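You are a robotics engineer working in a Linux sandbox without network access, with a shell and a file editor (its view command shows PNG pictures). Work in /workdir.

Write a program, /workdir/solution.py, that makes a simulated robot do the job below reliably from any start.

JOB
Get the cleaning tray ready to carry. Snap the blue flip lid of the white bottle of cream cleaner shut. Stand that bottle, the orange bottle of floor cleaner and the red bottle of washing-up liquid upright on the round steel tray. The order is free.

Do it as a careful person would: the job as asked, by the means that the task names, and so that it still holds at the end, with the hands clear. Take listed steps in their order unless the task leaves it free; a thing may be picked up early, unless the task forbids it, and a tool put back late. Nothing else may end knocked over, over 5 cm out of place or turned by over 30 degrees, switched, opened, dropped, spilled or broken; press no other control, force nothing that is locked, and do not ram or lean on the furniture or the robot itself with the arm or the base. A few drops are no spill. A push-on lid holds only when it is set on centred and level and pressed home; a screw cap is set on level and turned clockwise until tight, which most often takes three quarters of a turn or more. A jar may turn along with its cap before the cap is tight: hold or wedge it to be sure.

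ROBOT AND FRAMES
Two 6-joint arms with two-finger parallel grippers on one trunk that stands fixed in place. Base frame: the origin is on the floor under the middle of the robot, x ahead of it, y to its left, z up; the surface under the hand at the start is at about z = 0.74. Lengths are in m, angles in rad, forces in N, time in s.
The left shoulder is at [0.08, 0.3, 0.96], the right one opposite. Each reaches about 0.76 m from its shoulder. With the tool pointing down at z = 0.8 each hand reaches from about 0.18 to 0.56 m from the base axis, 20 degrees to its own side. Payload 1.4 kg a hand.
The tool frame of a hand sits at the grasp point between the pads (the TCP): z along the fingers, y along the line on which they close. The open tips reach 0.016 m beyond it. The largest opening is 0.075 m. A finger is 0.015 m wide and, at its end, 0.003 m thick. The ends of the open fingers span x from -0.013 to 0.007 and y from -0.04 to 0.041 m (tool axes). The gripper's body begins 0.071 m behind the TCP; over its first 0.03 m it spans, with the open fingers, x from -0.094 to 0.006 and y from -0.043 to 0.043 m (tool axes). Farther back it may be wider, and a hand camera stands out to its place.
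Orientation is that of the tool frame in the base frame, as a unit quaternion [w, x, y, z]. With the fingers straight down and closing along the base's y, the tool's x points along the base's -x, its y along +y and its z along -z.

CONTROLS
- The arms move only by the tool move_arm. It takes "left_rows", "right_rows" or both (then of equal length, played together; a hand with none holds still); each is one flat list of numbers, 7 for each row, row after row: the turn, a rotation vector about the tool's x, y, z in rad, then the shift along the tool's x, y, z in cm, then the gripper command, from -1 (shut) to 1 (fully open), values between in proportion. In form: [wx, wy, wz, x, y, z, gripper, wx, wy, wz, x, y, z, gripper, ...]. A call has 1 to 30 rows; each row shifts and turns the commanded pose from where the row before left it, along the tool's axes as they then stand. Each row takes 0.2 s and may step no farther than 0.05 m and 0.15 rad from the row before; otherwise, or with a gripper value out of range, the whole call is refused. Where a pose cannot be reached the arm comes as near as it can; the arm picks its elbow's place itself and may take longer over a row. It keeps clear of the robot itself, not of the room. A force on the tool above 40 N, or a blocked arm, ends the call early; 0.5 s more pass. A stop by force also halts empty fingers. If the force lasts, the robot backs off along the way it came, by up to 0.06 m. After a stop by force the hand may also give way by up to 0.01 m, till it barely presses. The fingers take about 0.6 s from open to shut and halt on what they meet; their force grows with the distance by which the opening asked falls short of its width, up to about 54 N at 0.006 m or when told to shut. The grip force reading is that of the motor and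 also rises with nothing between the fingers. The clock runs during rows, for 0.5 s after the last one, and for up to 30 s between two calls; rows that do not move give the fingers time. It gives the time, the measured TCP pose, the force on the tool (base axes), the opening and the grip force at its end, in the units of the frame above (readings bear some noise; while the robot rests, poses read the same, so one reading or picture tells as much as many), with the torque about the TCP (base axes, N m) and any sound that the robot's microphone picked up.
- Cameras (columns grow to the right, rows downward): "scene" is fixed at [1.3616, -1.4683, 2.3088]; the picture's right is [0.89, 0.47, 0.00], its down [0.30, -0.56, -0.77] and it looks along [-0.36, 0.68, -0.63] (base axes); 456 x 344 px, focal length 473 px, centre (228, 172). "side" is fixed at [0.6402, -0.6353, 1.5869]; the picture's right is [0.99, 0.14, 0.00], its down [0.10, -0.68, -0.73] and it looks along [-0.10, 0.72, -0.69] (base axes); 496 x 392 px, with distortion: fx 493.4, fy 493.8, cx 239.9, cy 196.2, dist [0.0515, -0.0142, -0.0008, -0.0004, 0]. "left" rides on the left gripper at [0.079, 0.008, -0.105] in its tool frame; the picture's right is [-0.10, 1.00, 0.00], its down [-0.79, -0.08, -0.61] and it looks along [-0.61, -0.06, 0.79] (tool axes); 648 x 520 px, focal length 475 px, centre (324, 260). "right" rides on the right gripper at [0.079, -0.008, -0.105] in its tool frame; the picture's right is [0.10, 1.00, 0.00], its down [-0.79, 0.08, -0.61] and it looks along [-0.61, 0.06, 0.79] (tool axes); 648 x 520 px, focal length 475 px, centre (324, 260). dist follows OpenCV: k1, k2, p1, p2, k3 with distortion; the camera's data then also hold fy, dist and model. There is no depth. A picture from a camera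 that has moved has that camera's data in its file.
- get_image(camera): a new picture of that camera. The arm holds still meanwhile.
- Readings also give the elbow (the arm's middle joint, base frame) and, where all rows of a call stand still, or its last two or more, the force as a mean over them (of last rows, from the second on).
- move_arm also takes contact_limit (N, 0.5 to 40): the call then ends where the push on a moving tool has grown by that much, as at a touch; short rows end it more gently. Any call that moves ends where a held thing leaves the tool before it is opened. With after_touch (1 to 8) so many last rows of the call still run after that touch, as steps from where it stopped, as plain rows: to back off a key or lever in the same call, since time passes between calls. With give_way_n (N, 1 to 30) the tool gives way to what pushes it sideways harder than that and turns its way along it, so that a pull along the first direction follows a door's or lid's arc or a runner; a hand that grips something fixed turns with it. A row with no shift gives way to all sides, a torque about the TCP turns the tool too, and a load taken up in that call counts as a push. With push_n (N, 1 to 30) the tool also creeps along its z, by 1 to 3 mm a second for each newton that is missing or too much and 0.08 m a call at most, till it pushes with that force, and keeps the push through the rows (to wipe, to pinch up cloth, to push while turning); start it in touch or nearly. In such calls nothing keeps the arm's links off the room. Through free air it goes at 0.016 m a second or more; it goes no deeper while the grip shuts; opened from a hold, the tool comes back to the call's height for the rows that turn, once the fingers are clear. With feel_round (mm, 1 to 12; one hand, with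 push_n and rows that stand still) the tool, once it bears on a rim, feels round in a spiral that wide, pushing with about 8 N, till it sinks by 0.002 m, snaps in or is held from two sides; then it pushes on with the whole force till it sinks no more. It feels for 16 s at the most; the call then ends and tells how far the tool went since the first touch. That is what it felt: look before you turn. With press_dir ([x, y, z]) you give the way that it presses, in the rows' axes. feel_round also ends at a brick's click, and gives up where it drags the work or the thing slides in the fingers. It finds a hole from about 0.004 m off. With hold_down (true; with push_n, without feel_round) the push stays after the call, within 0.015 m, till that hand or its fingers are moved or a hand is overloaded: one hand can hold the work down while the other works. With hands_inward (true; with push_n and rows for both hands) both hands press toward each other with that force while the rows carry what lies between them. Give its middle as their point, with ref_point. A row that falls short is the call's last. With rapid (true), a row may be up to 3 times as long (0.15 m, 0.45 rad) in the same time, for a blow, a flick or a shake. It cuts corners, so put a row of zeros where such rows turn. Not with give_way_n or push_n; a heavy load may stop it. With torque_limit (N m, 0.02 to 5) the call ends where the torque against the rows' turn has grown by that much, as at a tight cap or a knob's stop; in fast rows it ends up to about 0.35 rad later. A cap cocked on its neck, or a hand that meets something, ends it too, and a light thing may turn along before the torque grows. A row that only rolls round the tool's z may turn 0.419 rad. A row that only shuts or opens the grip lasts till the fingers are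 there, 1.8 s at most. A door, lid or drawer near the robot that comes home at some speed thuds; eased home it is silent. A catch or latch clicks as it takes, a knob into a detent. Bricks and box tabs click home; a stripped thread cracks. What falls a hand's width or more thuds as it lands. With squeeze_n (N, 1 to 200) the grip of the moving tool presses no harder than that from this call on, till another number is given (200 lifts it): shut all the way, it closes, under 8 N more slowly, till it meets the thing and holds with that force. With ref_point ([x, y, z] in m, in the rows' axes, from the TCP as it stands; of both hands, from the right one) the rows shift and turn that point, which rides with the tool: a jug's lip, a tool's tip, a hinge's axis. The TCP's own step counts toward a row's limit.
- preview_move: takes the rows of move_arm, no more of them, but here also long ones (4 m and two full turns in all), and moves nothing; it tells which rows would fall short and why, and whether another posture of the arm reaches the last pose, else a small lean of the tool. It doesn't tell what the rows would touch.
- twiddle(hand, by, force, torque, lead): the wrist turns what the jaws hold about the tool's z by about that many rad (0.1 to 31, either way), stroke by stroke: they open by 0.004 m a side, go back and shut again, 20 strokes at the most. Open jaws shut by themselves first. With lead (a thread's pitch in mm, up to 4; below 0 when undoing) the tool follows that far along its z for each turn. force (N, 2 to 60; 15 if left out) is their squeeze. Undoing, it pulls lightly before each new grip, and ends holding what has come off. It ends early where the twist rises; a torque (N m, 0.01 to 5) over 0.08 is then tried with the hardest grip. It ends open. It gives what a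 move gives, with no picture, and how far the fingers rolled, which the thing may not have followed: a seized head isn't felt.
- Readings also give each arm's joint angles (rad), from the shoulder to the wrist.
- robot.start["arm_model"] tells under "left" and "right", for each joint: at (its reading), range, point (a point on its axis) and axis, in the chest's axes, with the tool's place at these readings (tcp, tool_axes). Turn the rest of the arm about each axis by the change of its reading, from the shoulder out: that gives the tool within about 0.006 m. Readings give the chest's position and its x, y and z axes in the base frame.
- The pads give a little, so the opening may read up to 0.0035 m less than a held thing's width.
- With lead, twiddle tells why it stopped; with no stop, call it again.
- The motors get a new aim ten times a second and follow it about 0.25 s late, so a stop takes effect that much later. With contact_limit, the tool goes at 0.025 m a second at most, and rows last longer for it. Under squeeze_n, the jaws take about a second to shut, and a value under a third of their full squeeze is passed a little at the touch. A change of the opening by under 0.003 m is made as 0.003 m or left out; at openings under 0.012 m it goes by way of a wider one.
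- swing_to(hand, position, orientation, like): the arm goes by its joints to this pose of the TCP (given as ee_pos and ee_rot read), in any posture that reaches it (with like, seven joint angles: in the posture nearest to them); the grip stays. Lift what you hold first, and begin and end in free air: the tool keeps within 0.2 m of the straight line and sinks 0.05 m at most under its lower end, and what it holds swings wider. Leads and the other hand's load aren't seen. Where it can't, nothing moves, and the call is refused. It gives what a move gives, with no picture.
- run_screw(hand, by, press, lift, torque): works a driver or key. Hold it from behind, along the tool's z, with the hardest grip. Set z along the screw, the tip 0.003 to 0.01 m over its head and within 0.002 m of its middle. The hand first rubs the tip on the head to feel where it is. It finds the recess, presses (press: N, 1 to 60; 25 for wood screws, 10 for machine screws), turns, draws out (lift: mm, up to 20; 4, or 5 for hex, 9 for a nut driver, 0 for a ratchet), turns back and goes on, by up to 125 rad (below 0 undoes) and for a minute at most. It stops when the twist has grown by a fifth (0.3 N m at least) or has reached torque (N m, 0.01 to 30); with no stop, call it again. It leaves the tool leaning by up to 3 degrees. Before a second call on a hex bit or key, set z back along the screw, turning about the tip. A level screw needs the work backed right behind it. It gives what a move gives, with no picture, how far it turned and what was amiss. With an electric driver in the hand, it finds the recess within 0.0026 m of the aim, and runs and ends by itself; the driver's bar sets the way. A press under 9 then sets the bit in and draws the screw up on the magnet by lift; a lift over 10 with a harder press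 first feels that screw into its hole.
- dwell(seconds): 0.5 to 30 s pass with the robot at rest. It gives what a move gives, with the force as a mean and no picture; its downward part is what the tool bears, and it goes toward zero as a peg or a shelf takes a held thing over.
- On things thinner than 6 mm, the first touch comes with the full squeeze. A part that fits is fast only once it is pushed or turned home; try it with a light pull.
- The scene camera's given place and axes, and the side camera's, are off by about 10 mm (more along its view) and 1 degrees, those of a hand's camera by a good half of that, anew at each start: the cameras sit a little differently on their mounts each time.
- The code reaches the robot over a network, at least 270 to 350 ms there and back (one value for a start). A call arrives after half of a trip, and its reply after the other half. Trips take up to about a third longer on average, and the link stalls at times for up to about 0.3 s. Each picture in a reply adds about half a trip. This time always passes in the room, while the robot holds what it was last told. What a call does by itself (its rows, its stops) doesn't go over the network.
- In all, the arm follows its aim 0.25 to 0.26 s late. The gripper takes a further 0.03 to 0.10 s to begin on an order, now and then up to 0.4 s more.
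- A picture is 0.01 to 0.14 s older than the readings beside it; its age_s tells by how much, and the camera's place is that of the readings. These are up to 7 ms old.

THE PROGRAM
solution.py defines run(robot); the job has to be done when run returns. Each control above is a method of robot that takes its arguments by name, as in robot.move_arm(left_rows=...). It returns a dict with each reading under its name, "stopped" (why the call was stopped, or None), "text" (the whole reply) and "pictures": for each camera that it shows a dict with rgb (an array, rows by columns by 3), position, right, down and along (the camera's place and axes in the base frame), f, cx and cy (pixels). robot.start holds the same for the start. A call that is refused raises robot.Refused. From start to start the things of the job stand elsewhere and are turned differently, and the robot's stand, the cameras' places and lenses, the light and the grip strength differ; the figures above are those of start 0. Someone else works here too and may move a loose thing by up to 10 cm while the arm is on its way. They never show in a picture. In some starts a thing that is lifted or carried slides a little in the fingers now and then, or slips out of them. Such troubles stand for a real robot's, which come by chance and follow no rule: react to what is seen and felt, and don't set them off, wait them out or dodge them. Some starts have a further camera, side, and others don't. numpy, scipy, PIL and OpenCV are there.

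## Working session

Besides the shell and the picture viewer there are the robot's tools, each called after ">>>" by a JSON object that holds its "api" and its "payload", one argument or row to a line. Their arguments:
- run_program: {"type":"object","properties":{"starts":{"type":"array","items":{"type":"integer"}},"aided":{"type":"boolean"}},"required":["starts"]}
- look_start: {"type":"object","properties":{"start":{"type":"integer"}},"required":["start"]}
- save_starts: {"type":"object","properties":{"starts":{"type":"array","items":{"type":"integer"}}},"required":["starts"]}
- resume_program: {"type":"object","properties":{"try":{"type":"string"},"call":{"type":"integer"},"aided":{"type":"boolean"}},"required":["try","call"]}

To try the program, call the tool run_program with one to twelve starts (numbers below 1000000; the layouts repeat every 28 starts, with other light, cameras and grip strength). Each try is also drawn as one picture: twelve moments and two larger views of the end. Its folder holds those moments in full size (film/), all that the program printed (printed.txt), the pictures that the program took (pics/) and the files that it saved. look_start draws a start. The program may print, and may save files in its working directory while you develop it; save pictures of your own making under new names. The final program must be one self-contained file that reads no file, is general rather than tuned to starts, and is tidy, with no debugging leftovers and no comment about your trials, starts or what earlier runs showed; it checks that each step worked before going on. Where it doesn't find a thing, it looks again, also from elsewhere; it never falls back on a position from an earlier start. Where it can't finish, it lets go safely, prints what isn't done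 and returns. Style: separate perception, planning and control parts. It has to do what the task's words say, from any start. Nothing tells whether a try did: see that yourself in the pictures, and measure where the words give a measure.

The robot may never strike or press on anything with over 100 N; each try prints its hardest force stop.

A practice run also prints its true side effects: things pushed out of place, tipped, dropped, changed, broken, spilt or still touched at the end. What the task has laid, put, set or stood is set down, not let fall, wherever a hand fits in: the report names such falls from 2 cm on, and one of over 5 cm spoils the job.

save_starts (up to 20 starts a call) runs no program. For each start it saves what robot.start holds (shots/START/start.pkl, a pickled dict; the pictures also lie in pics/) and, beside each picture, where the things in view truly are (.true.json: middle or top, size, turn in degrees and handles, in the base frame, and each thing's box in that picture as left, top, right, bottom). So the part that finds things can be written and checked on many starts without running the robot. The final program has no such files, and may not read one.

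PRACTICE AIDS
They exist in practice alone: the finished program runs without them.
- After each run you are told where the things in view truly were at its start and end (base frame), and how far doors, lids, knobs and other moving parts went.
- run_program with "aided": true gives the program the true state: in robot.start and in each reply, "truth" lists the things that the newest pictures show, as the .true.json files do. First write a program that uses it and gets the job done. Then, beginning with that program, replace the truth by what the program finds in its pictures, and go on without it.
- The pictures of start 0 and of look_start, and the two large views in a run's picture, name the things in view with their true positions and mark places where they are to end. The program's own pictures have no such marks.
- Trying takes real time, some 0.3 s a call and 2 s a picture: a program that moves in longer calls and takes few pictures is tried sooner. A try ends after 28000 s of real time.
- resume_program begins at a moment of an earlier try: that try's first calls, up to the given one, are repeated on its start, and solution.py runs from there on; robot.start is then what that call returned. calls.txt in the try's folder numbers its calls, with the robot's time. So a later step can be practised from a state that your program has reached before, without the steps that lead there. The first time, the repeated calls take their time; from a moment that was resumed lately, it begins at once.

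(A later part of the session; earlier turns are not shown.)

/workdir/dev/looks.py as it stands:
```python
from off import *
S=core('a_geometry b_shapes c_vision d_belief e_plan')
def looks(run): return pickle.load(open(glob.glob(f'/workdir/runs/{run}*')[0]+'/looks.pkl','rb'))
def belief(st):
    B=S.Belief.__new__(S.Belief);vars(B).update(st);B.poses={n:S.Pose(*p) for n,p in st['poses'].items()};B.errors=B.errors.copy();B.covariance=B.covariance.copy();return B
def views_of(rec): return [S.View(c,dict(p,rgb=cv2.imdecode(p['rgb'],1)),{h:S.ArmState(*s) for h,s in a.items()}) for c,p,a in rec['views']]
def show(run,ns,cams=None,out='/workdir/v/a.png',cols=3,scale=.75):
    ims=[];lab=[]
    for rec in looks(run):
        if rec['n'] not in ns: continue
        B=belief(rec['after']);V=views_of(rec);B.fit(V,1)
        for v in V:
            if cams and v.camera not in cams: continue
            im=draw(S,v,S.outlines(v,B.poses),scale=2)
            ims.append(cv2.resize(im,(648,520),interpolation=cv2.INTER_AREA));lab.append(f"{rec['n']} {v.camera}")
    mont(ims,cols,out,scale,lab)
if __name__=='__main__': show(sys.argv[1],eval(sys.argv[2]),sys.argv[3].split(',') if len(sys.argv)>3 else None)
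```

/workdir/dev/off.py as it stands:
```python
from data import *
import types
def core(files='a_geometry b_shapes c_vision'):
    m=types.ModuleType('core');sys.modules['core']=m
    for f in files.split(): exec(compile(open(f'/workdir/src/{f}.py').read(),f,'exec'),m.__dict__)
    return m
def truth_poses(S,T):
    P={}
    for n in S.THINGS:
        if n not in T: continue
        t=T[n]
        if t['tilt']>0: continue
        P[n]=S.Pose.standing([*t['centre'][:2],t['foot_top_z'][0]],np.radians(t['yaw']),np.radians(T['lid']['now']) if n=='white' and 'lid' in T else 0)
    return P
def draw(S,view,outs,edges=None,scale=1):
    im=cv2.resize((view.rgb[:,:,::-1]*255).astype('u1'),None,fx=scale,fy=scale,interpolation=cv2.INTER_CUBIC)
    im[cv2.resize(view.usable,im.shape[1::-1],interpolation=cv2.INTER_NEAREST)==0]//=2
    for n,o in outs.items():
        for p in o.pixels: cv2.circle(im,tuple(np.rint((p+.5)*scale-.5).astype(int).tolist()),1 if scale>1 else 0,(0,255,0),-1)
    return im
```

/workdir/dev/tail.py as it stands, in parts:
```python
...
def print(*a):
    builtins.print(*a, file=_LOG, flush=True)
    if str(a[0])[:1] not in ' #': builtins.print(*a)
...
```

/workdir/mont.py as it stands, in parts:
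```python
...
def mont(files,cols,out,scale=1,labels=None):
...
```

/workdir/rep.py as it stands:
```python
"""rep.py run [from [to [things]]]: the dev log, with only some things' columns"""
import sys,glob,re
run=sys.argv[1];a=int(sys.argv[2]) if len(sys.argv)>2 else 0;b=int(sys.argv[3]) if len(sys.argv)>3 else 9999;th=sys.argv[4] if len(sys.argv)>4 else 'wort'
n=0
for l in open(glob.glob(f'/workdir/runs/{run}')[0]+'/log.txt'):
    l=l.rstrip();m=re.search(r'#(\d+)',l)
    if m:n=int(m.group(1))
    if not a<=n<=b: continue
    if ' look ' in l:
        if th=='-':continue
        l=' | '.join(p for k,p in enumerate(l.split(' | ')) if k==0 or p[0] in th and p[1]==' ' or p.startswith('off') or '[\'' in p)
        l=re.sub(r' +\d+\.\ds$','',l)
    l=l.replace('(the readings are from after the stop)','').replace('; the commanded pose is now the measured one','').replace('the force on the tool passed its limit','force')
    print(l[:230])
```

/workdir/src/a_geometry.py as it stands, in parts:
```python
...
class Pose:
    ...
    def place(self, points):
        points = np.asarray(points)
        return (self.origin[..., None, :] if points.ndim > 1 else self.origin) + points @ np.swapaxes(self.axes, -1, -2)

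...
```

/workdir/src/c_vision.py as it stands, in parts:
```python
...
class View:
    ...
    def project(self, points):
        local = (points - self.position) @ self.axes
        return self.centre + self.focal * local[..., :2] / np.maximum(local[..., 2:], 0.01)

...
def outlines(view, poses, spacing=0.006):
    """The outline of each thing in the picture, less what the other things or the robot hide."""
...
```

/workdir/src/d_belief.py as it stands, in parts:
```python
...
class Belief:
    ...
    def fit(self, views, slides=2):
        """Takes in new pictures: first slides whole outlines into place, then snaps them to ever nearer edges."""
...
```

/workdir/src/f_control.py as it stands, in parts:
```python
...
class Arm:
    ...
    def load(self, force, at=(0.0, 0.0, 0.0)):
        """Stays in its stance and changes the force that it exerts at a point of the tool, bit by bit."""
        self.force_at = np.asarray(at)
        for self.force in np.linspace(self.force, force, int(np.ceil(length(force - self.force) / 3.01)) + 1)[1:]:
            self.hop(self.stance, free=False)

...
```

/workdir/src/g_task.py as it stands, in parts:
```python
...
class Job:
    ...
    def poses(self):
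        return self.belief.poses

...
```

>>> {"api": "run_program", "payload": {
  "starts": [300,301,302,303,304,305,306,307,308,309,310,311],
  "aided": false
}}

```text
start 300: the program ran to its end; ended at 542 s after 526 calls; force stops 0; side effects: none; picture: runs/042_start300/film.png
truly, at the start (base frame, m): cream cleaner flip lid middle [0.662, -0.178, 0.964], turned to 110.0 degrees (shut 0.0, open 150.0); cream cleaner middle [0.632, -0.173, 0.843], turned -100.0 degrees; round tray middle [0.666, 0.223, 0.763], turned -27.0 degrees; cleaner bottle middle [0.482, -0.075, 0.864], turned -55.0 degrees; washing-up liquid middle [0.457, 0.085, 0.852], turned -25.0 degrees; lid middle [0.482, -0.075, 0.979], turned -55.0 degrees
truly, at the end (base frame, m): cream cleaner flip lid middle [0.642, 0.274, 0.954], turned to -0.0 degrees (shut 0.0, open 150.0); cream cleaner middle [0.642, 0.274, 0.847], turned 30.0 degrees; round tray middle [0.666, 0.223, 0.763], turned -27.0 degrees; cleaner bottle middle [0.643, 0.178, 0.868], turned -31.0 degrees; washing-up liquid middle [0.714, 0.233, 0.856], turned -8.0 degrees; lid middle [0.643, 0.178, 0.983], turned -31.0 degrees
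truly, parts that move: cream cleaner flip lid turns from 0 (shut) to 150 (open) degrees: 110 at the start, -0 to 110.1 on the way, -0 at the end
Done.
calls 526 cpu 75

start 301: the program ran to its end; ended at 717 s after 720 calls; force stops 2, the hardest at 40 N; side effects: none; picture: runs/042_start301/film.png
truly, at the start (base frame, m): cream cleaner flip lid middle [0.537, -0.025, 0.964], turned to 110.0 degrees (shut 0.0, open 150.0); cream cleaner middle [0.523, 0.002, 0.843], turned -151.0 degrees; round tray middle [0.758, -0.238, 0.763], turned 70.0 degrees; cleaner bottle middle [0.668, 0.162, 0.864], turned 93.0 degrees; washing-up liquid middle [0.797, 0.135, 0.852], turned -46.0 degrees; lid middle [0.668, 0.162, 0.979], turned 93.0 degrees
truly, at the end (base frame, m): cream cleaner flip lid middle [0.76, -0.178, 0.954], turned to -0.0 degrees (shut 0.0, open 150.0); cream cleaner middle [0.76, -0.178, 0.847], turned -177.0 degrees; round tray middle [0.758, -0.238, 0.763], turned 69.0 degrees; cleaner bottle middle [0.787, -0.275, 0.868], turned 75.0 degrees; washing-up liquid middle [0.703, -0.246, 0.857], turned -81.0 degrees; lid middle [0.787, -0.275, 0.983], turned 75.0 degrees
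truly, parts that move: cream cleaner flip lid turns from 0 (shut) to 150 (open) degrees: 110 at the start, -0 to 110 on the way, -0 at the end
Trouble: the right arm met with resistance.
Trouble: the right arm met with resistance.
Done.
calls 720 cpu 92

start 302: the program ran to its end; ended at 549 s after 542 calls; force stops 0; side effects: none; picture: runs/042_start302/film.png
truly, at the start (base frame, m): cream cleaner flip lid middle [0.468, -0.019, 0.964], turned to 110.0 degrees (shut 0.0, open 150.0); cream cleaner middle [0.46, 0.011, 0.843], turned -164.0 degrees; round tray middle [0.822, -0.193, 0.763], turned -24.0 degrees; cleaner bottle middle [0.673, 0.122, 0.864], turned -8.0 degrees; washing-up liquid middle [0.803, 0.259, 0.852], turned 139.0 degrees; lid middle [0.673, 0.122, 0.979], turned -8.0 degrees
truly, at the end (base frame, m): cream cleaner flip lid middle [0.824, -0.247, 0.954], turned to -0.0 degrees (shut 0.0, open 150.0); cream cleaner middle [0.825, -0.248, 0.847], turned -139.0 degrees; round tray middle [0.822, -0.193, 0.763], turned -24.0 degrees; cleaner bottle middle [0.807, -0.153, 0.868], turned -43.0 degrees; washing-up liquid middle [0.758, -0.21, 0.856], turned 108.0 degrees
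truly, parts that move: cream cleaner flip lid turns from 0 (shut) to 150 (open) degrees: 110 at the start, -0 to 110 on the way, -0 at the end
Done.
calls 542 cpu 73

start 303: the program ran to its end; ended at 527 s after 514 calls; force stops 0; side effects: none; picture: runs/042_start303/film.png
truly, at the start (base frame, m): cream cleaner flip lid middle [0.509, -0.232, 0.964], turned to 110.0 degrees (shut 0.0, open 150.0); cream cleaner middle [0.479, -0.227, 0.843], turned -100.0 degrees; round tray middle [0.789, 0.03, 0.763], turned 106.0 degrees; cleaner bottle middle [0.49, 0.084, 0.864], turned -115.0 degrees; washing-up liquid middle [0.488, 0.303, 0.852], turned 7.0 degrees; lid middle [0.49, 0.084, 0.979], turned -115.0 degrees
truly, at the end (base frame, m): cream cleaner flip lid middle [0.72, 0.034, 0.954], turned to -0.0 degrees (shut 0.0, open 150.0); cream cleaner middle [0.72, 0.034, 0.847], turned -93.0 degrees; round tray middle [0.789, 0.03, 0.763], turned 106.0 degrees; cleaner bottle middle [0.783, 0.072, 0.868], turned -61.0 degrees; washing-up liquid middle [0.773, -0.032, 0.856], turned -15.0 degrees
truly, parts that move: cream cleaner flip lid turns from 0 (shut) to 150 (open) degrees: 110 at the start, -0 to 110 on the way, -0 at the end
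Done.
calls 514 cpu 69

start 304: the program ran to its end; ended at 614 s after 556 calls; force stops 0; side effects: none; picture: runs/042_start304/film.png
truly, at the start (base frame, m): cream cleaner flip lid middle [0.777, -0.272, 0.964], turned to 110.0 degrees (shut 0.0, open 150.0); cream cleaner middle [0.778, -0.242, 0.843], turned 178.0 degrees; round tray middle [0.798, 0.144, 0.763], turned 28.0 degrees; cleaner bottle middle [0.57, -0.105, 0.864], turned 84.0 degrees; washing-up liquid middle [0.383, 0.136, 0.852], turned 16.0 degrees; lid middle [0.57, -0.105, 0.979], turned 84.0 degrees
truly, at the end (base frame, m): cream cleaner flip lid middle [0.734, 0.159, 0.954], turned to -0.0 degrees (shut 0.0, open 150.0); cream cleaner middle [0.734, 0.159, 0.847], turned -103.0 degrees; round tray middle [0.798, 0.144, 0.763], turned 28.0 degrees; cleaner bottle middle [0.788, 0.108, 0.868], turned 58.0 degrees; washing-up liquid middle [0.807, 0.201, 0.856], turned -15.0 degrees
truly, parts that move: cream cleaner flip lid turns from 0 (shut) to 150 (open) degrees: 110 at the start, 0 to 110 on the way, -0 at the end
Done.
calls 556 cpu 72

start 305: the program ran to its end; ended at 717 s after 707 calls; force stops 0; side effects: none; picture: runs/042_start305/film.png
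truly, at the start (base frame, m): cream cleaner flip lid middle [0.426, -0.059, 0.964], turned to 110.0 degrees (shut 0.0, open 150.0); cream cleaner middle [0.433, -0.089, 0.843], turned 12.0 degrees; round tray middle [0.747, -0.165, 0.763], turned 28.0 degrees; cleaner bottle middle [0.598, 0.094, 0.864], turned 21.0 degrees; washing-up liquid middle [0.778, 0.277, 0.852], turned 118.0 degrees; lid middle [0.598, 0.094, 0.979], turned 21.0 degrees
truly, at the end (base frame, m): cream cleaner flip lid middle [0.783, -0.136, 0.954], turned to -0.0 degrees (shut 0.0, open 150.0); cream cleaner middle [0.783, -0.135, 0.847], turned -2.0 degrees; round tray middle [0.747, -0.165, 0.763], turned 27.0 degrees; cleaner bottle middle [0.75, -0.216, 0.868], turned 1.0 degrees; washing-up liquid middle [0.693, -0.138, 0.857], turned 66.0 degrees; lid middle [0.75, -0.216, 0.983], turned 1.0 degrees
truly, parts that move: cream cleaner flip lid turns from 0 (shut) to 150 (open) degrees: 110 at the start, -0 to 110 on the way, -0 at the end
Trouble: the lid did not snap shut.
Trouble: the bottle slipped out.
Trouble: the bottle slipped out.
Done.
calls 707 cpu 89

start 306: the program ran to its end; ended at 463 s after 456 calls; force stops 0; side effects: none; picture: runs/042_start306/film.png
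truly, at the start (base frame, m): cream cleaner flip lid middle [0.451, 0.019, 0.964], turned to 110.0 degrees (shut 0.0, open 150.0); cream cleaner middle [0.463, 0.047, 0.843], turned 157.0 degrees; round tray middle [0.689, -0.173, 0.763], turned -2.0 degrees; cleaner bottle middle [0.565, 0.111, 0.864], turned 93.0 degrees; washing-up liquid middle [0.626, 0.256, 0.852], turned -82.0 degrees; lid middle [0.565, 0.111, 0.979], turned 93.0 degrees
truly, at the end (base frame, m): cream cleaner flip lid middle [0.724, -0.121, 0.954], turned to -0.0 degrees (shut 0.0, open 150.0); cream cleaner middle [0.724, -0.122, 0.847], turned 146.0 degrees; round tray middle [0.689, -0.173, 0.763], turned -2.0 degrees; cleaner bottle middle [0.687, -0.211, 0.868], turned 48.0 degrees; washing-up liquid middle [0.639, -0.147, 0.856], turned -114.0 degrees; lid middle [0.687, -0.211, 0.983], turned 48.0 degrees
truly, parts that move: cream cleaner flip lid turns from 0 (shut) to 150 (open) degrees: 110 at the start, -0 to 110 on the way, -0 at the end
Done.
calls 456 cpu 65

start 307: the program ran to its end; ended at 483 s after 454 calls; force stops 0; side effects: none; picture: runs/042_start307/film.png
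truly, at the start (base frame, m): cream cleaner flip lid middle [0.418, -0.304, 0.964], turned to 110.0 degrees (shut 0.0, open 150.0); cream cleaner middle [0.443, -0.321, 0.843], turned 56.0 degrees; round tray middle [0.794, -0.262, 0.763], turned -18.0 degrees; cleaner bottle middle [0.421, -0.153, 0.864], turned -15.0 degrees; washing-up liquid middle [0.583, 0.027, 0.852], turned -129.0 degrees; lid middle [0.421, -0.153, 0.979], turned -15.0 degrees
truly, at the end (base frame, m): cream cleaner flip lid middle [0.795, -0.317, 0.954], turned to -0.0 degrees (shut 0.0, open 150.0); cream cleaner middle [0.795, -0.317, 0.847], turned 23.0 degrees; round tray middle [0.794, -0.262, 0.763], turned -18.0 degrees; cleaner bottle middle [0.785, -0.222, 0.868], turned -58.0 degrees; washing-up liquid middle [0.73, -0.271, 0.856], turned -79.0 degrees
truly, parts that move: cream cleaner flip lid turns from 0 (shut) to 150 (open) degrees: 110 at the start, -0 to 110 on the way, -0 at the end
Done.
calls 454 cpu 61

start 308: the program ran to its end; ended at 531 s after 484 calls; force stops 0; side effects: none; picture: runs/042_start308/film.png
truly, at the start (base frame, m): cream cleaner flip lid middle [0.463, 0.045, 0.964], turned to 110.0 degrees (shut 0.0, open 150.0); cream cleaner middle [0.476, 0.018, 0.843], turned 25.0 degrees; round tray middle [0.67, -0.132, 0.763], turned -62.0 degrees; cleaner bottle middle [0.547, 0.12, 0.864], turned 38.0 degrees; washing-up liquid middle [0.784, 0.207, 0.852], turned 82.0 degrees; lid middle [0.547, 0.12, 0.979], turned 38.0 degrees
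truly, at the end (base frame, m): cream cleaner flip lid middle [0.713, -0.105, 0.954], turned to -0.0 degrees (shut 0.0, open 150.0); cream cleaner middle [0.713, -0.104, 0.847], turned -3.0 degrees; round tray middle [0.67, -0.132, 0.763], turned -62.0 degrees; cleaner bottle middle [0.661, -0.178, 0.868], turned -1.0 degrees; washing-up liquid middle [0.624, -0.099, 0.856], turned 53.0 degrees; lid middle [0.661, -0.178, 0.983], turned -1.0 degrees
truly, parts that move: cream cleaner flip lid turns from 0 (shut) to 150 (open) degrees: 110 at the start, 0 to 134 on the way, -0 at the end
Trouble: the lid did not give way.
Done.
calls 484 cpu 73

start 309: the program ran to its end; ended at 632 s after 630 calls; force stops 0; side effects: none; picture: runs/042_start309/film.png
truly, at the start (base frame, m): cream cleaner flip lid middle [0.501, -0.206, 0.964], turned to 110.0 degrees (shut 0.0, open 150.0); cream cleaner middle [0.489, -0.234, 0.843], turned -23.0 degrees; round tray middle [0.805, -0.112, 0.763], turned -56.0 degrees; cleaner bottle middle [0.543, 0.095, 0.864], turned 0.0 degrees; washing-up liquid middle [0.79, 0.233, 0.852], turned 69.0 degrees; lid middle [0.543, 0.095, 0.979], turned 0.0 degrees
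truly, at the end (base frame, m): cream cleaner flip lid middle [0.812, -0.178, 0.954], turned to -0.0 degrees (shut 0.0, open 150.0); cream cleaner middle [0.812, -0.177, 0.847], turned 21.0 degrees; round tray middle [0.805, -0.112, 0.763], turned -56.0 degrees; cleaner bottle middle [0.786, -0.079, 0.868], turned -43.0 degrees; washing-up liquid middle [0.744, -0.136, 0.856], turned 115.0 degrees
truly, parts that move: cream cleaner flip lid turns from 0 (shut) to 150 (open) degrees: 110 at the start, -0 to 110 on the way, -0 at the end
Trouble: the bottle slipped out.
Done.
calls 630 cpu 76

start 310: the program ran to its end; ended at 514 s after 508 calls; force stops 0; side effects: none; picture: runs/042_start310/film.png
truly, at the start (base frame, m): cream cleaner flip lid middle [0.484, -0.121, 0.964], turned to 110.0 degrees (shut 0.0, open 150.0); cream cleaner middle [0.457, -0.135, 0.843], turned -62.0 degrees; round tray middle [0.812, 0.139, 0.763], turned -149.0 degrees; cleaner bottle middle [0.52, 0.041, 0.864], turned -108.0 degrees; washing-up liquid middle [0.414, 0.237, 0.852], turned -136.0 degrees; lid middle [0.52, 0.041, 0.979], turned -108.0 degrees
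truly, at the end (base frame, m): cream cleaner flip lid middle [0.747, 0.153, 0.954], turned to -0.0 degrees (shut 0.0, open 150.0); cream cleaner middle [0.747, 0.153, 0.847], turned -99.0 degrees; round tray middle [0.812, 0.139, 0.763], turned -149.0 degrees; cleaner bottle middle [0.797, 0.101, 0.868], turned -123.0 degrees; washing-up liquid middle [0.807, 0.204, 0.856], turned 173.0 degrees
truly, parts that move: cream cleaner flip lid turns from 0 (shut) to 150 (open) degrees: 110 at the start, -0 to 110 on the way, -0 at the end
Done.
calls 508 cpu 65

start 311: the program ran to its end; ended at 558 s after 527 calls; force stops 0; side effects: none; picture: runs/042_start311/film.png
truly, at the start (base frame, m): cream cleaner flip lid middle [0.54, 0.011, 0.964], turned to 110.0 degrees (shut 0.0, open 150.0); cream cleaner middle [0.532, 0.04, 0.843], turned -166.0 degrees; round tray middle [0.757, -0.26, 0.763], turned -58.0 degrees; cleaner bottle middle [0.581, 0.139, 0.864], turned -62.0 degrees; washing-up liquid middle [0.771, 0.192, 0.852], turned -72.0 degrees; lid middle [0.581, 0.139, 0.979], turned -62.0 degrees
truly, at the end (base frame, m): cream cleaner flip lid middle [0.793, -0.209, 0.954], turned to -0.0 degrees (shut 0.0, open 150.0); cream cleaner middle [0.793, -0.209, 0.847], turned 147.0 degrees; round tray middle [0.757, -0.26, 0.763], turned -58.0 degrees; cleaner bottle middle [0.76, -0.297, 0.868], turned -125.0 degrees; washing-up liquid middle [0.707, -0.233, 0.856], turned -120.0 degrees; lid middle [0.76, -0.297, 0.983], turned -125.0 degrees
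truly, parts that move: cream cleaner flip lid turns from 0 (shut) to 150 (open) degrees: 110 at the start, -0 to 110 on the way, -0 at the end
Done.
calls 527 cpu 72
```

```bash
cd /workdir && python rep.py '042_start301' 0 9999 - | grep -v " load " | cut -c1-200; echo; python rep.py '042_start308' 30 130 w | cut -c1-200
```

```text
#10 t=11 survey
#47 t=66 shut_lid
   plan_press ['right', 0.77, 0.85, 0.0] 0s
   #135 !! ['heard: click']
#148 t=159 withdraw
   plan_deliveries ['white', np.False_] 8s
#157 t=167 transfer white right pick [0.521 0.006 0.943 0.612 0.347] place [ 0.755 -0.177  0.946  0.179  0.347] worry 0.00 0.00
#193 t=208 put
#232 t=246 withdraw
   plan_deliveries ['orange', np.False_] 3s
#243 t=254 transfer orange right pick [0.666 0.164 0.982 0.653 0.   ] place [ 0.791 -0.268  0.984  0.044  0.   ] worry 0.43 0.01
#289 t=301 put
   #290 !! ['stopped (right hand): force at 40 N ']
Trouble: the right arm met with resistance.
#290 t=305 put_away
#305 t=315 withdraw
   plan_deliveries ['orange', np.False_] 2s
#317 t=328 transfer orange right pick [0.658 0.155 0.981 0.641 0.   ] place [ 0.776 -0.285  0.984 -0.462  0.   ] worry 0.12 0.02
#361 t=371 put
   #362 !! ['stopped (right hand): force at 40 N ']
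Trouble: the right arm met with resistance.
#362 t=375 put_away
#377 t=386 withdraw
   plan_deliveries ['orange', np.False_] 3s
#389 t=398 transfer orange right pick [0.646 0.129 0.981 0.725 0.069] place [ 0.768 -0.274  0.984  0.538  0.069] worry 0.08 0.02
#433 t=442 put
#501 t=509 withdraw
   plan_deliveries ['red', np.True_] 0s
#513 t=519 relay
#513 t=519 transfer red left pick [ 0.793  0.133  0.947 -0.253  0.044] place [ 0.539  0.007  0.946 -0.482  0.044] worry 0.00 0.01
#569 t=571 put
#606 t=610 withdraw
   plan_deliveries ['red', np.False_] 0s
#621 t=623 transfer red right pick [0.561 0.022 0.946 0.509 0.364] place [ 0.689 -0.248  0.949  0.126  0.364] worry 0.01 0.00
#668 t=666 put
#707 t=704 withdraw
Done.
calls 720 cpu 92

  #47 look sdlr | w s0.78/467 0.479,0.017,0.740 y25 t0 L108
#47 t=72 shut_lid
   plan_press ['left', -0.59, 0.85, 0.0] 0s
  #56 look sdlr | w s0.78/454 0.480,0.017,0.740 y25 t0 L108 | off [-3  1  1] h0.75
  #64 look sdlr | w s0.79/551 0.479,0.017,0.740 y25 t0 L108 | off [-1 -4  2] h0.78
  #70 look sdl | w s0.78/398 0.479,0.017,0.740 y25 t0 L108 | off [ 1 -2  0] h0.78
  #76 look sdl | w s0.79/393 0.479,0.017,0.740 y25 t0 L108 | off [-1 -1  0] h0.83
  #86 look sdl | w s0.74/394 0.481,0.014,0.741 y25 t6 L123 | off [ 0  2 -4] h0.78
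Trouble: the lid did not give way.
  #98 look sdlr | w s0.79/539 0.480,0.017,0.740 y25 t0 L115 | off [ 0 -1  1] h0.79
#98 t=126 withdraw
  #106 look sdlr | w s0.80/568 0.479,0.017,0.740 y25 t0 L115
#106 t=136 shut_lid
   plan_press ['right', 0.18, 0.85, 0.02] 0s
  #116 look sdlr | w s0.80/521 0.480,0.017,0.740 y25 t0 L114 | off [-1  2  0] h0.77
  #122 look sdr | w s0.69/390 0.480,0.016,0.740 y24 t0 L115 | off [1 3 3] h0.65
  #129 look sdr | w s0.71/431 0.480,0.016,0.740 y25 t0 L114 | off [-1  1 -1] h0.64
```

View /workdir/runs/042_start301/film.png

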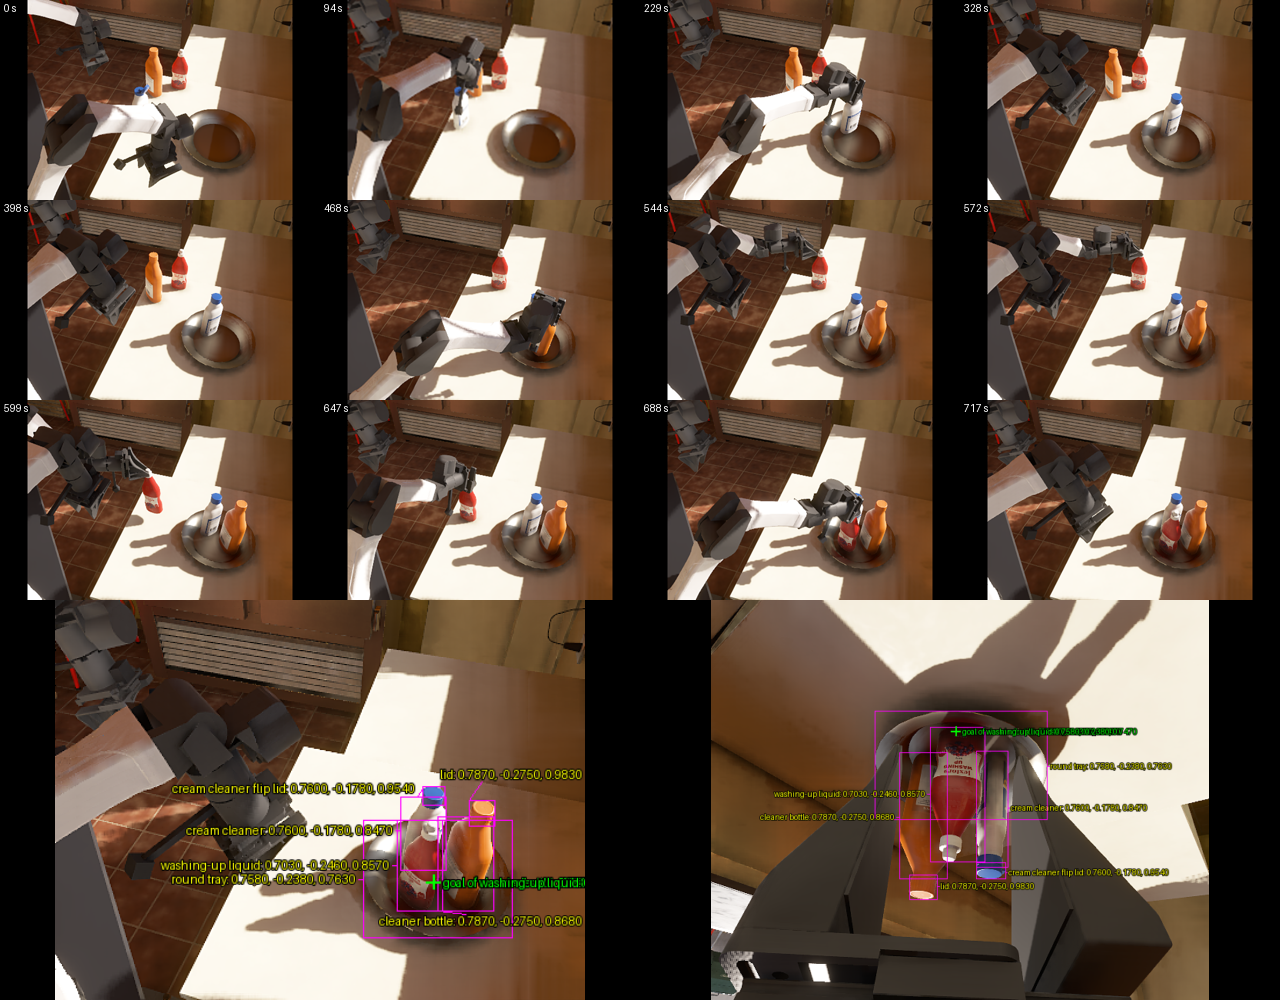

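```bash
cd /workdir && cat dev/t26.py; python dev/t26.py 042_start301 280 291; python dev/t26.py 042_start301 358 363; python dev/t26.py 042_start301 430 437; echo; python dev/t26.py 042_start308 70 96; cat looks.py
```

```text
import sys,pickle,glob,numpy as np
sys.path.insert(0,'/workdir')
np.set_printoptions(precision=3,suppress=True,linewidth=200)
exec(open('/workdir/src/a_geometry.py').read()); exec(open('/workdir/src/b_shapes.py').read())
run,a,b=sys.argv[1],int(sys.argv[2]),int(sys.argv[3])
S=pickle.load(open(f'/workdir/runs/{run}/swings.pkl','rb'))
for s in S:
    if a<=s['n']<=b:
        t=forward(BASE[s['hand']],s['cmd'])[0]
        print(s['n'],s['hand'][0],'cmd',s['cmd'],'q',s['q'],'st',t.stance,'F',s['F'],'f',round(float(length(s['force'])),1),s['stop'] or '')
280 r cmd [ 0.665  1.113  0.756 -0.612  0.016 -0.016] q [ 0.658  1.14   0.81  -0.487  0.025 -0.014] st [ 0.65   0.165  1.094  0.675 -0.314] F [-16.5, -11.9, -7.5] f 5.2 
281 r cmd [ 0.665  1.089  0.74  -0.676  0.016 -0.016] q [ 0.66   1.143  0.801 -0.487  0.025 -0.017] st [ 0.644  0.16   1.135  0.673 -0.418] F [-11.4, -10.0, -8.7] f 7.9 
282 r cmd [ 0.665  1.065  0.723 -0.74   0.016 -0.016] q [ 0.66   1.141  0.799 -0.49   0.023 -0.019] st [ 0.636  0.154  1.175  0.671 -0.522] F [2.4, 0.4, -9.4] f 10.5 
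283 r cmd [ 0.667  1.068  0.688 -0.685  0.013 -0.013] q [ 0.661  1.145  0.773 -0.454  0.021 -0.017] st [ 0.637  0.156  1.177  0.672 -0.499] F [-20.2, -16.4, -11.1] f 10.5 
284 r cmd [ 0.666  1.038  0.653 -0.645  0.015 -0.014] q [ 0.661  1.14   0.745 -0.407  0.018 -0.016] st [ 0.631  0.151  1.206  0.673 -0.524] F [-14.6, -13.1, -13.3] f 10.5 
290 r cmd [ 0.632  0.904  0.91  -0.793  0.049 -0.   ] q [ 0.649  1.119  0.815 -0.422  0.039 -0.003] st [ 0.626  0.125  1.21   0.674 -0.549] F [-8.0, -6.5, 0.5] f 10.5 stopped (right hand): the force on the tool passed its limit at 40 N (the readings are from after the stop); the commanded pose is now the measured one
362 r cmd [ 0.642  0.783  1.128 -0.878 -0.088 -0.028] q [ 0.653  1.021  0.993 -0.503 -0.049 -0.009] st [ 0.618  0.098  1.207  0.552 -0.536] F [-5.7, -4.9, 0.5] f 10.5 stopped (right hand): the force on the tool passed its limit at 40 N (the readings are from after the stop); the commanded pose is now the measured one
434 r cmd [ 0.564  0.677  1.253 -0.81   0.165 -0.016] q [ 0.565  0.792  1.3   -0.55   0.159 -0.019] st [ 0.611  0.081  1.2    0.706 -0.444] F [10.3, 5.9, -8.5] f 10.5 
435 r cmd [ 0.516  0.541  1.489 -0.903  0.2   -0.019] q [ 0.517  0.653  1.534 -0.639  0.19  -0.019] st [ 0.597  0.041  1.193  0.689 -0.434] F [14.2, 7.2, -11.3] f 10.5 
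436 r cmd [ 0.458  0.425  1.683 -0.976  0.245 -0.015] q [ 0.459  0.529  1.726 -0.712  0.238 -0.016] st [ 0.582  0.002  1.187  0.675 -0.425] F [9.5, 4.8, -10.3] f 10.5 

71 l cmd [-0.491  0.234  1.59   0.644 -0.08  -0.011] q [-0.496  0.251  1.583  0.653 -0.074 -0.012] st [ 0.449  0.076  0.998 -0.532  0.895] F [5.7, -3.1, 2.7] f 0.0 
72 l cmd [-0.496  0.234  1.657  0.574 -0.071 -0.008] q [-0.497  0.243  1.655  0.579 -0.07  -0.012] st [ 0.449  0.076  0.982 -0.534  0.893] F [4.2, -2.9, 1.6] f 0.0 
77 l cmd [-0.504  0.265  1.625  0.588 -0.063 -0.023] q [-0.501  0.255  1.632  0.586 -0.065 -0.021] st [ 0.452  0.071  0.979 -0.525  0.906] F [-4.4, 3.0, -2.1] f 0.0 
78 l cmd [-0.512  0.281  1.609  0.58  -0.059 -0.029] q [-0.508  0.269  1.613  0.586 -0.063 -0.026] st [ 0.455  0.065  0.978 -0.526  0.9  ] F [-4.9, 3.1, -1.8] f 0.0 
79 l cmd [-0.519  0.297  1.594  0.592 -0.053 -0.034] q [-0.515  0.283  1.592  0.593 -0.058 -0.028] st [ 0.455  0.062  0.976 -0.524  0.912] F [-4.4, 3.3, 0.1] f 0.0 
80 l cmd [-0.526  0.314  1.579  0.586 -0.049 -0.042] q [-0.522  0.295  1.58   0.588 -0.053 -0.042] st [ 0.458  0.058  0.974 -0.523  0.909] F [-0.9, 1.5, 1.4] f 0.0 
81 l cmd [-0.531  0.327  1.558  0.61  -0.046 -0.036] q [-0.525  0.314  1.573  0.595 -0.053 -0.038] st [ 0.457  0.056  0.973 -0.529  0.924] F [-3.7, 2.8, -2.6] f 0.0 
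82 l cmd [-0.537  0.336  1.53   0.625 -0.04  -0.048] q [-0.532  0.326  1.543  0.614 -0.044 -0.042] st [ 0.459  0.052  0.978 -0.523  0.921] F [-2.8, 2.6, -2.3] f 0.0 
87 l cmd [-0.528  0.309  1.554  0.622 -0.052 -0.037] q [-0.529  0.325  1.543  0.62  -0.047 -0.04 ] st [ 0.456  0.058  0.981 -0.53   0.914] F [5.6, -3.0, -0.8] f 0.0 
88 l cmd [-0.522  0.294  1.58   0.596 -0.056 -0.03 ] q [-0.524  0.304  1.576  0.599 -0.051 -0.033] st [ 0.456  0.06   0.982 -0.533  0.899] F [3.4, -2.1, 2.3] f 0.0 
89 l cmd [-0.516  0.279  1.597  0.603 -0.06  -0.027] q [-0.52   0.293  1.587  0.604 -0.049 -0.031] st [ 0.452  0.065  0.981 -0.531  0.908] F [3.8, -1.7, 1.2] f 0.0 
90 l cmd [-0.508  0.263  1.617  0.589 -0.067 -0.02 ] q [-0.511  0.274  1.607  0.599 -0.06  -0.023] st [ 0.452  0.068  0.982 -0.535  0.897] F [2.8, -2.8, 1.8] f 0.0 
91 l cmd [-0.502  0.25   1.636  0.584 -0.07  -0.016] q [-0.503  0.262  1.627  0.595 -0.061 -0.017] st [ 0.45   0.072  0.982 -0.533  0.897] F [3.5, -2.5, 1.2] f 0.0 
92 l cmd [-0.497  0.222  1.6    0.655 -0.069 -0.016] q [-0.501  0.234  1.611  0.648 -0.063 -0.016] st [ 0.444  0.078  0.999 -0.527  0.904] F [1.5, -1.8, -1.7] f 0.0 
93 l cmd [-0.495  0.191  1.574  0.707 -0.071 -0.014] q [-0.497  0.204  1.58   0.703 -0.065 -0.016] st [ 0.438  0.082  1.015 -0.528  0.9  ] F [0.3, -0.2, -3.0] f 0.0 cat: looks.py: No such file or directory
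```

```bash
cd /workdir && cat > dev/t36.py <<'EOF'
import sys,pickle,glob,numpy as np
np.set_printoptions(precision=2,suppress=True,linewidth=200)
R=[]
for f in sorted(glob.glob('/workdir/runs/0[2-9]*/swings.pkl')):
    try:S=pickle.load(open(f,'rb'))
    except Exception: continue
    last={}
    for s in S:
        p=last.get(s['hand']);last[s['hand']]=s
        if p is None:continue
        d=s['cmd']-p['cmd'];stop='force' in str(s['stop'])
        R.append((s['q0'][2],d[2],d[1],s['force'][2],stop,np.linalg.norm(s['F'])))
        if stop:print(f.split('/')[-2],s['n'],'elbow',round(s['q0'][2],2),'d',d,'load',s['force'][2].round(1))
R=np.array(R);print(len(R))
for lo,hi in((0,.6),(.6,.7),(.7,.8),(.8,.9),(.9,1.),(1,1.2)):
    for heavy in(0,1):
        k=(R[:,0]>=lo)&(R[:,0]<hi)&((R[:,3]>8)==heavy)
        print(lo,hi,'heavy' if heavy else 'light',[f"{a}:{int(R[k&(R[:,1]>=a)&(R[:,1]<b),4].sum())}/{(k&(R[:,1]>=a)&(R[:,1]<b)).sum()}" for a,b in((-1,-.2),(-.2,-.1),(-.1,0),(0,.1),(.1,.15),(.15,.2),(.2,.25),(.25,.3),(.3,1))],'maxF',R[k,5].max(initial=0).round())
EOF
python dev/t36.py; cat dev/looks.py | head -40
```

```text
028_start21 282 elbow 0.76 d [-0.05 -0.17  0.32 -0.17  0.07  0.  ] load 10.5
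029_start20 321 elbow 1.07 d [ 0.    0.02  0.01  0.04 -0.    0.  ] load -26.0
031_start217 338 elbow 0.74 d [ 0.   -0.13  0.27 -0.18 -0.16 -0.03] load 10.5
042_start301 290 elbow 0.74 d [-0.03 -0.13  0.26 -0.15  0.03  0.01] load 10.5
042_start301 362 elbow 0.89 d [-0.02 -0.18  0.32 -0.17 -0.09 -0.02] load 10.5
13564
0 0.6 light ['-1:0/2', '-0.2:0/6', '-0.1:0/32', '0:0/97', '0.1:0/9', '0.15:0/2', '0.2:0/4', '0.25:0/3', '0.3:0/3'] maxF 21.0
0 0.6 heavy ['-1:0/0', '-0.2:0/4', '-0.1:0/13', '0:0/35', '0.1:0/1', '0.15:0/1', '0.2:0/0', '0.25:0/0', '0.3:0/1'] maxF 26.0
0.6 0.7 light ['-1:0/2', '-0.2:0/2', '-0.1:0/34', '0:0/122', '0.1:0/12', '0.15:0/7', '0.2:0/3', '0.25:0/4', '0.3:0/6'] maxF 21.0
0.6 0.7 heavy ['-1:0/0', '-0.2:0/1', '-0.1:0/21', '0:0/30', '0.1:0/0', '0.15:0/1', '0.2:0/0', '0.25:0/0', '0.3:0/0'] maxF 28.0
0.7 0.8 light ['-1:0/8', '-0.2:0/6', '-0.1:0/108', '0:0/222', '0.1:0/35', '0.15:0/15', '0.2:0/8', '0.25:0/3', '0.3:0/13'] maxF 24.0
0.7 0.8 heavy ['-1:0/1', '-0.2:0/8', '-0.1:0/15', '0:0/18', '0.1:0/1', '0.15:0/0', '0.2:0/0', '0.25:2/2', '0.3:1/1'] maxF 31.0
0.8 0.9 light ['-1:0/10', '-0.2:0/19', '-0.1:0/141', '0:0/252', '0.1:0/42', '0.15:0/16', '0.2:0/6', '0.25:0/7', '0.3:0/5'] maxF 23.0
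0.8 0.9 heavy ['-1:0/2', '-0.2:0/5', '-0.1:0/21', '0:0/24', '0.1:0/0', '0.15:0/1', '0.2:0/0', '0.25:0/0', '0.3:1/1'] maxF 29.0
0.9 1.0 light ['-1:0/17', '-0.2:0/59', '-0.1:0/324', '0:0/575', '0.1:0/24', '0.15:0/23', '0.2:0/15', '0.25:0/12', '0.3:0/12'] maxF 24.0
0.9 1.0 heavy ['-1:0/2', '-0.2:0/4', '-0.1:0/45', '0:0/43', '0.1:0/0', '0.15:0/1', '0.2:0/1', '0.25:0/2', '0.3:0/1'] maxF 29.0
1 1.2 light ['-1:0/57', '-0.2:0/118', '-0.1:0/473', '0:1/567', '0.1:0/110', '0.15:0/68', '0.2:0/52', '0.25:0/28', '0.3:0/37'] maxF 25.0
1 1.2 heavy ['-1:0/10', '-0.2:0/9', '-0.1:0/48', '0:0/35', '0.1:0/4', '0.15:0/4', '0.2:0/2', '0.25:0/1', '0.3:0/0'] maxF 28.0
from off import *
S=core('a_geometry b_shapes c_vision d_belief e_plan')
def looks(run): return pickle.load(open(glob.glob(f'/workdir/runs/{run}*')[0]+'/looks.pkl','rb'))
def belief(st):
    B=S.Belief.__new__(S.Belief);vars(B).update(st);B.poses={n:S.Pose(*p) for n,p in st['poses'].items()};B.errors=B.errors.copy();B.covariance=B.covariance.copy();return B
def views_of(rec): return [S.View(c,dict(p,rgb=cv2.imdecode(p['rgb'],1)),{h:S.ArmState(*s) for h,s in a.items()}) for c,p,a in rec['views']]
def show(run,ns,cams=None,out='/workdir/v/a.png',cols=3,scale=.75):
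    ims=[];lab=[]
    for rec in looks(run):
        if rec['n'] not in ns: continue
        B=belief(rec['after']);V=views_of(rec);B.fit(V,1)
        for v in V:
            if cams and v.camera not in cams: continue
            im=draw(S,v,S.outlines(v,B.poses),scale=2)
            ims.append(cv2.resize(im,(648,520),interpolation=cv2.INTER_AREA));lab.append(f"{rec['n']} {v.camera}")
    mont(ims,cols,out,scale,lab)
if __name__=='__main__': show(sys.argv[1],eval(sys.argv[2]),sys.argv[3].split(',') if len(sys.argv)>3 else None)
```

```bash
cd /workdir/dev && python looks.py 042_start308 '[76,86]' && ls ../runs/042_start308/film | head -20
```

```text
00_0s.png
01_42s.png
02_114s.png
03_160s.png
04_209s.png
05_267s.png
06_343s.png
07_375s.png
08_421s.png
09_452s.png
10_500s.png
11_531s.png
```

View /workdir/v/a.png

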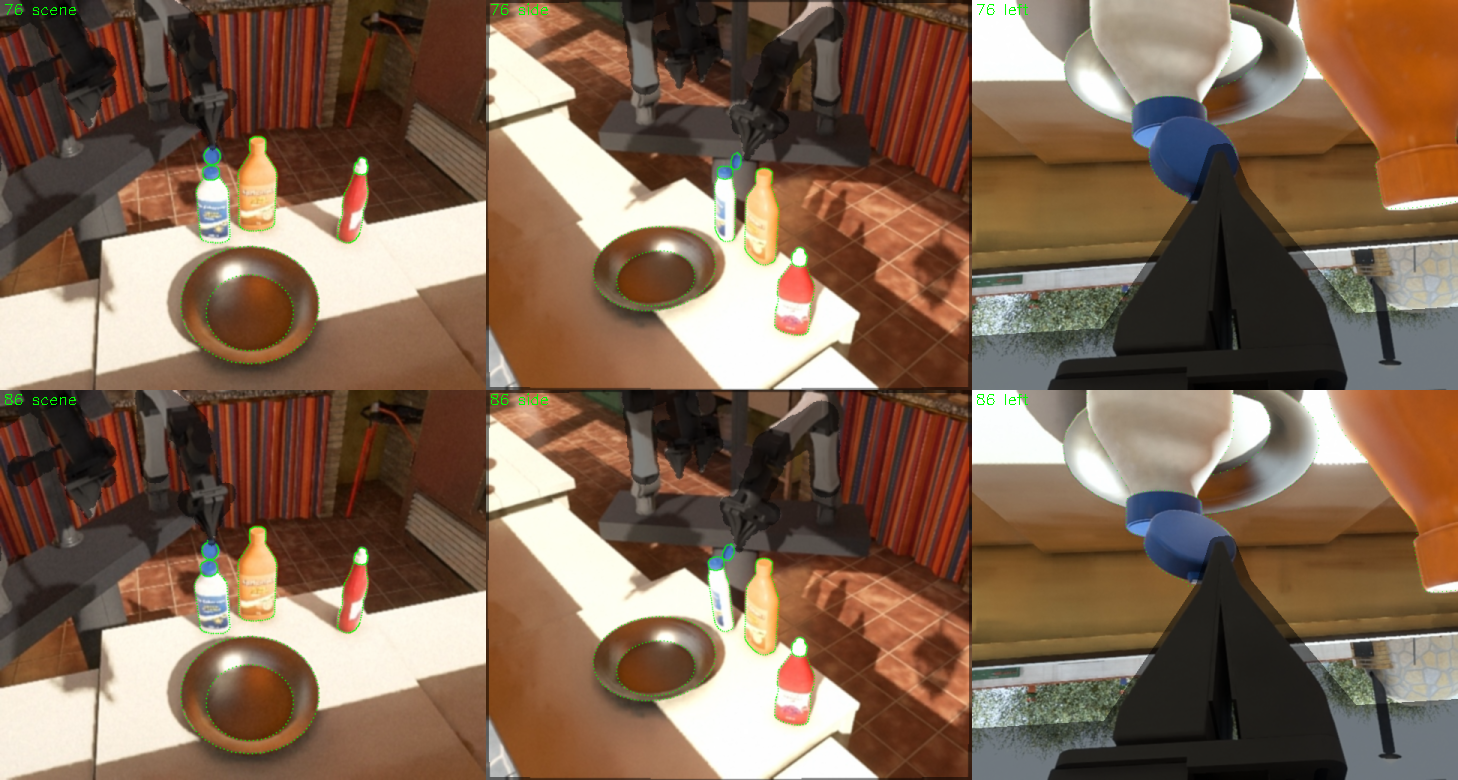

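```bash
cd /workdir && for r in 027 028 029 030 031 042; do echo "run $r: $(ls -d runs/${r}_* | wc -l) starts"; cat runs/${r}_*/log.txt 2>/dev/null | grep "^Trouble" | sort | uniq -c; done; grep -l "did not give way" runs/0[2-4]*/log.txt; python rep.py 042_start305 47 260 w | cut -c1-170
```

```text
run 027: 4 starts
      2 Trouble: the bottle slipped out.
run 028: 12 starts
      2 Trouble: not found: red.
      4 Trouble: not where it was: orange.
      8 Trouble: not where it was: red.
      3 Trouble: the bottle slipped out.
      1 Trouble: the left arm met with resistance.
     17 Trouble: the left arm refused a move: it found no way there; nothing moved.
      1 Trouble: the right arm met with resistance.
run 029: 2 starts
      3 Trouble: not found: red.
      2 Trouble: the left arm met with resistance.
      7 Trouble: the right arm met with resistance.
run 030: 8 starts
run 031: 12 starts
      6 Trouble: the bottle slipped out.
      4 Trouble: the lid did not snap shut.
      1 Trouble: the right arm met with resistance.
run 042: 12 starts
      3 Trouble: the bottle slipped out.
      1 Trouble: the lid did not give way.
      1 Trouble: the lid did not snap shut.
      2 Trouble: the right arm met with resistance.
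runs/042_start308/log.txt
  #47 look sdlr | w s0.79/414 0.436,-0.090,0.741 y12 t0 L109
#47 t=69 shut_lid
   plan_press ['left', -0.8, 0.85, 0.0] 1s
  #57 look sdlr | w s0.81/465 0.436,-0.090,0.741 y12 t0 L109 | off [-2  1  0] h0.79
  #65 look sdlr | w s0.81/588 0.437,-0.090,0.741 y12 t0 L109 | off [-1 -4  1] h0.76
  #71 look sdl | w s0.75/386 0.437,-0.089,0.740 y12 t0 L108 | off [ 2 -3  0] h0.78
  #77 look sdl | w s0.77/393 0.437,-0.089,0.740 y12 t0 L108 | off [-1 -1  1] h0.86
  #87 look sdl | w s0.72/376 0.436,-0.088,0.740 y13 t1 L78 | off [2 0 1] h0.82
  #96 look sdl | w s0.69/367 0.435,-0.086,0.741 y14 t1 L53 | off [0 0 0] h0.76
  #105 look sdl | w s0.68/334 0.434,-0.084,0.741 y14 t2 L19 | off [ 1 -1  0] h0.69
  #111 look sdl | w s0.71/323 0.434,-0.083,0.741 y14 t2 L5 | off [0 0 0] h0.70
#111 t=132 load 0->2 gap 0.0 off [-0.476 -0.265  0.2  ] F [-3.6, 3.5, -1.0]
  #116 look sdl | w s0.71/323 0.434,-0.083,0.741 y14 t2 L5 | off [ 0  0 -1] h0.70 tip [ -0.7  -6.9 219.2]
#116 t=136 load 2->0 gap 0.0 off [-0.41   0.199 -0.507] F [-1.7, 1.8, 1.4]
  #124 look sdl | w s0.73/307 0.434,-0.083,0.741 y14 t2 L4 | off [-1  0  0] h0.74
Trouble: the lid did not snap shut.
  #131 look sdlr | w s0.73/412 0.434,-0.084,0.741 y16 t2 L3 | off [ 1  0 -1] h0.76
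#131 t=148 withdraw
  #140 look sdlr | w s0.71/494 0.435,-0.085,0.741 y17 t2 L4
#140 t=157 shut_lid
   plan_press ['right', 0.04, 0.85, 0.03] 0s
  #148 look sdlr | w s0.77/376 0.435,-0.085,0.741 y16 t2 L3
  #154 look sdr | w s0.75/282 0.434,-0.085,0.741 y16 t2 L3 | off [ 1  3 -2] h0.82
  #160 look sdr | w s0.76/329 0.434,-0.085,0.741 y16 t2 L3 | off [ 0  0 -1] h0.80
  #169 look sdr | w s0.72/325 0.434,-0.084,0.740 y16 t2 L4 | off [-2  0  0] h0.79
#169 t=184 load 0->2 gap 0.0 off [-2.327 -0.109 -0.162] F [-2.6, -2.6, -1.7]
  #174 look sdr | w s0.72/324 0.434,-0.084,0.740 y15 t2 L4 | off [-3  0 -2] h0.78 tip [ -2.7  -7.4 218.4]
#174 t=188 load 2->5 gap 0.0 off [-4.941  0.419 -2.481] F [-0.5, -0.3, 2.4]
  #179 look sdr | w s0.72/320 0.434,-0.084,0.740 y15 t2 L3 | off [-5  0 -2] h0.78 tip [ -2.6  -8.2 218.8]
#179 t=192 load 5->8 gap 0.0 off [-6.286 -0.317 -2.229] F [-3.4, -2.1, 2.3]
   #180 !! ['heard: click']
#180 t=196 load 8->0 gap 0.0 off [-3.056 -0.726 -4.946] F [-2.8, 0.1, 6.9]
  #190 look sdr | w s0.73/329 0.434,-0.084,0.740 y16 t2 L0 | off [ 1  0 -1] h0.79
#190 t=203 withdraw
  #199 look sdlr | w s0.72/396 0.435,-0.086,0.741 y16 t1 L0
   plan_deliveries ['white', np.False_] 6s
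#199 t=211 transfer white right pick [ 0.438 -0.09   0.944  0.53   0.087] place [ 0.788 -0.138  0.946  0.205  0.087] worry 0.00 0.01
  #213 look sdlr | w s0.72/355 0.435,-0.086,0.741 y16 t1 L0 | off [ 0  3 -3] h0.86
  #219 look sdr | w s0.71/329 0.435,-0.086,0.741 y16 t1 L0 | off [ 1 -3  2] h0.69
  #226 look sdr | w s0.66/313 0.435,-0.086,0.741 y15 t1 L0 | off [ 0  0 -1] h0.62
#227 t=247 load 0->6 gap 0.043 off [0.772 0.288 0.654] F [-0.5, -0.6, -0.4]
  #237 look sdlr | w s0.70/328 0.432,-0.093,0.757 y12 t2 L0 | off [-2  1 -6] h0.56
#237 t=254 put
  #243 look sdlr | w s0.71/326 0.473,-0.078,0.761 y11 t1 L0 | off [-1  2 -1] h0.65
  #254 look sdlr | w s0.75/243 0.731,-0.120,0.758 y6 t1 L0 | off [-1  1 -4] h0.57
```

```bash
cd /workdir/dev && cat > t37.py <<'EOF'
from looks import *
run,ns,name=sys.argv[1],eval(sys.argv[2]),sys.argv[3]
ims=[];lab=[]
for rec in looks(run):
    if rec['n'] not in ns: continue
    B=belief(rec['after']);V=views_of(rec);B.fit(V,1)
    for v in V[:3]:
        O=S.outlines(v,B.poses);k=4 if v.camera not in S.HANDS else 1
        im=draw(S,v,O,scale=k)
        if k>1:
            c=(v.project(B.poses[name].place([0,0,.12]))*k).astype(int);im=np.pad(im,((400,400),(400,400),(0,0)))[c[1]+400-220:c[1]+400+220,c[0]+400-220:c[0]+400+220]
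        ims.append(cv2.resize(im,(440,440),interpolation=cv2.INTER_AREA));lab.append(f"{rec['n']} {v.camera}")
mont(ims,3,'/workdir/v/a.png',1,lab)
EOF
python t37.py 042_start305 '[77,111,140]' white
```

```text
(no output)
```

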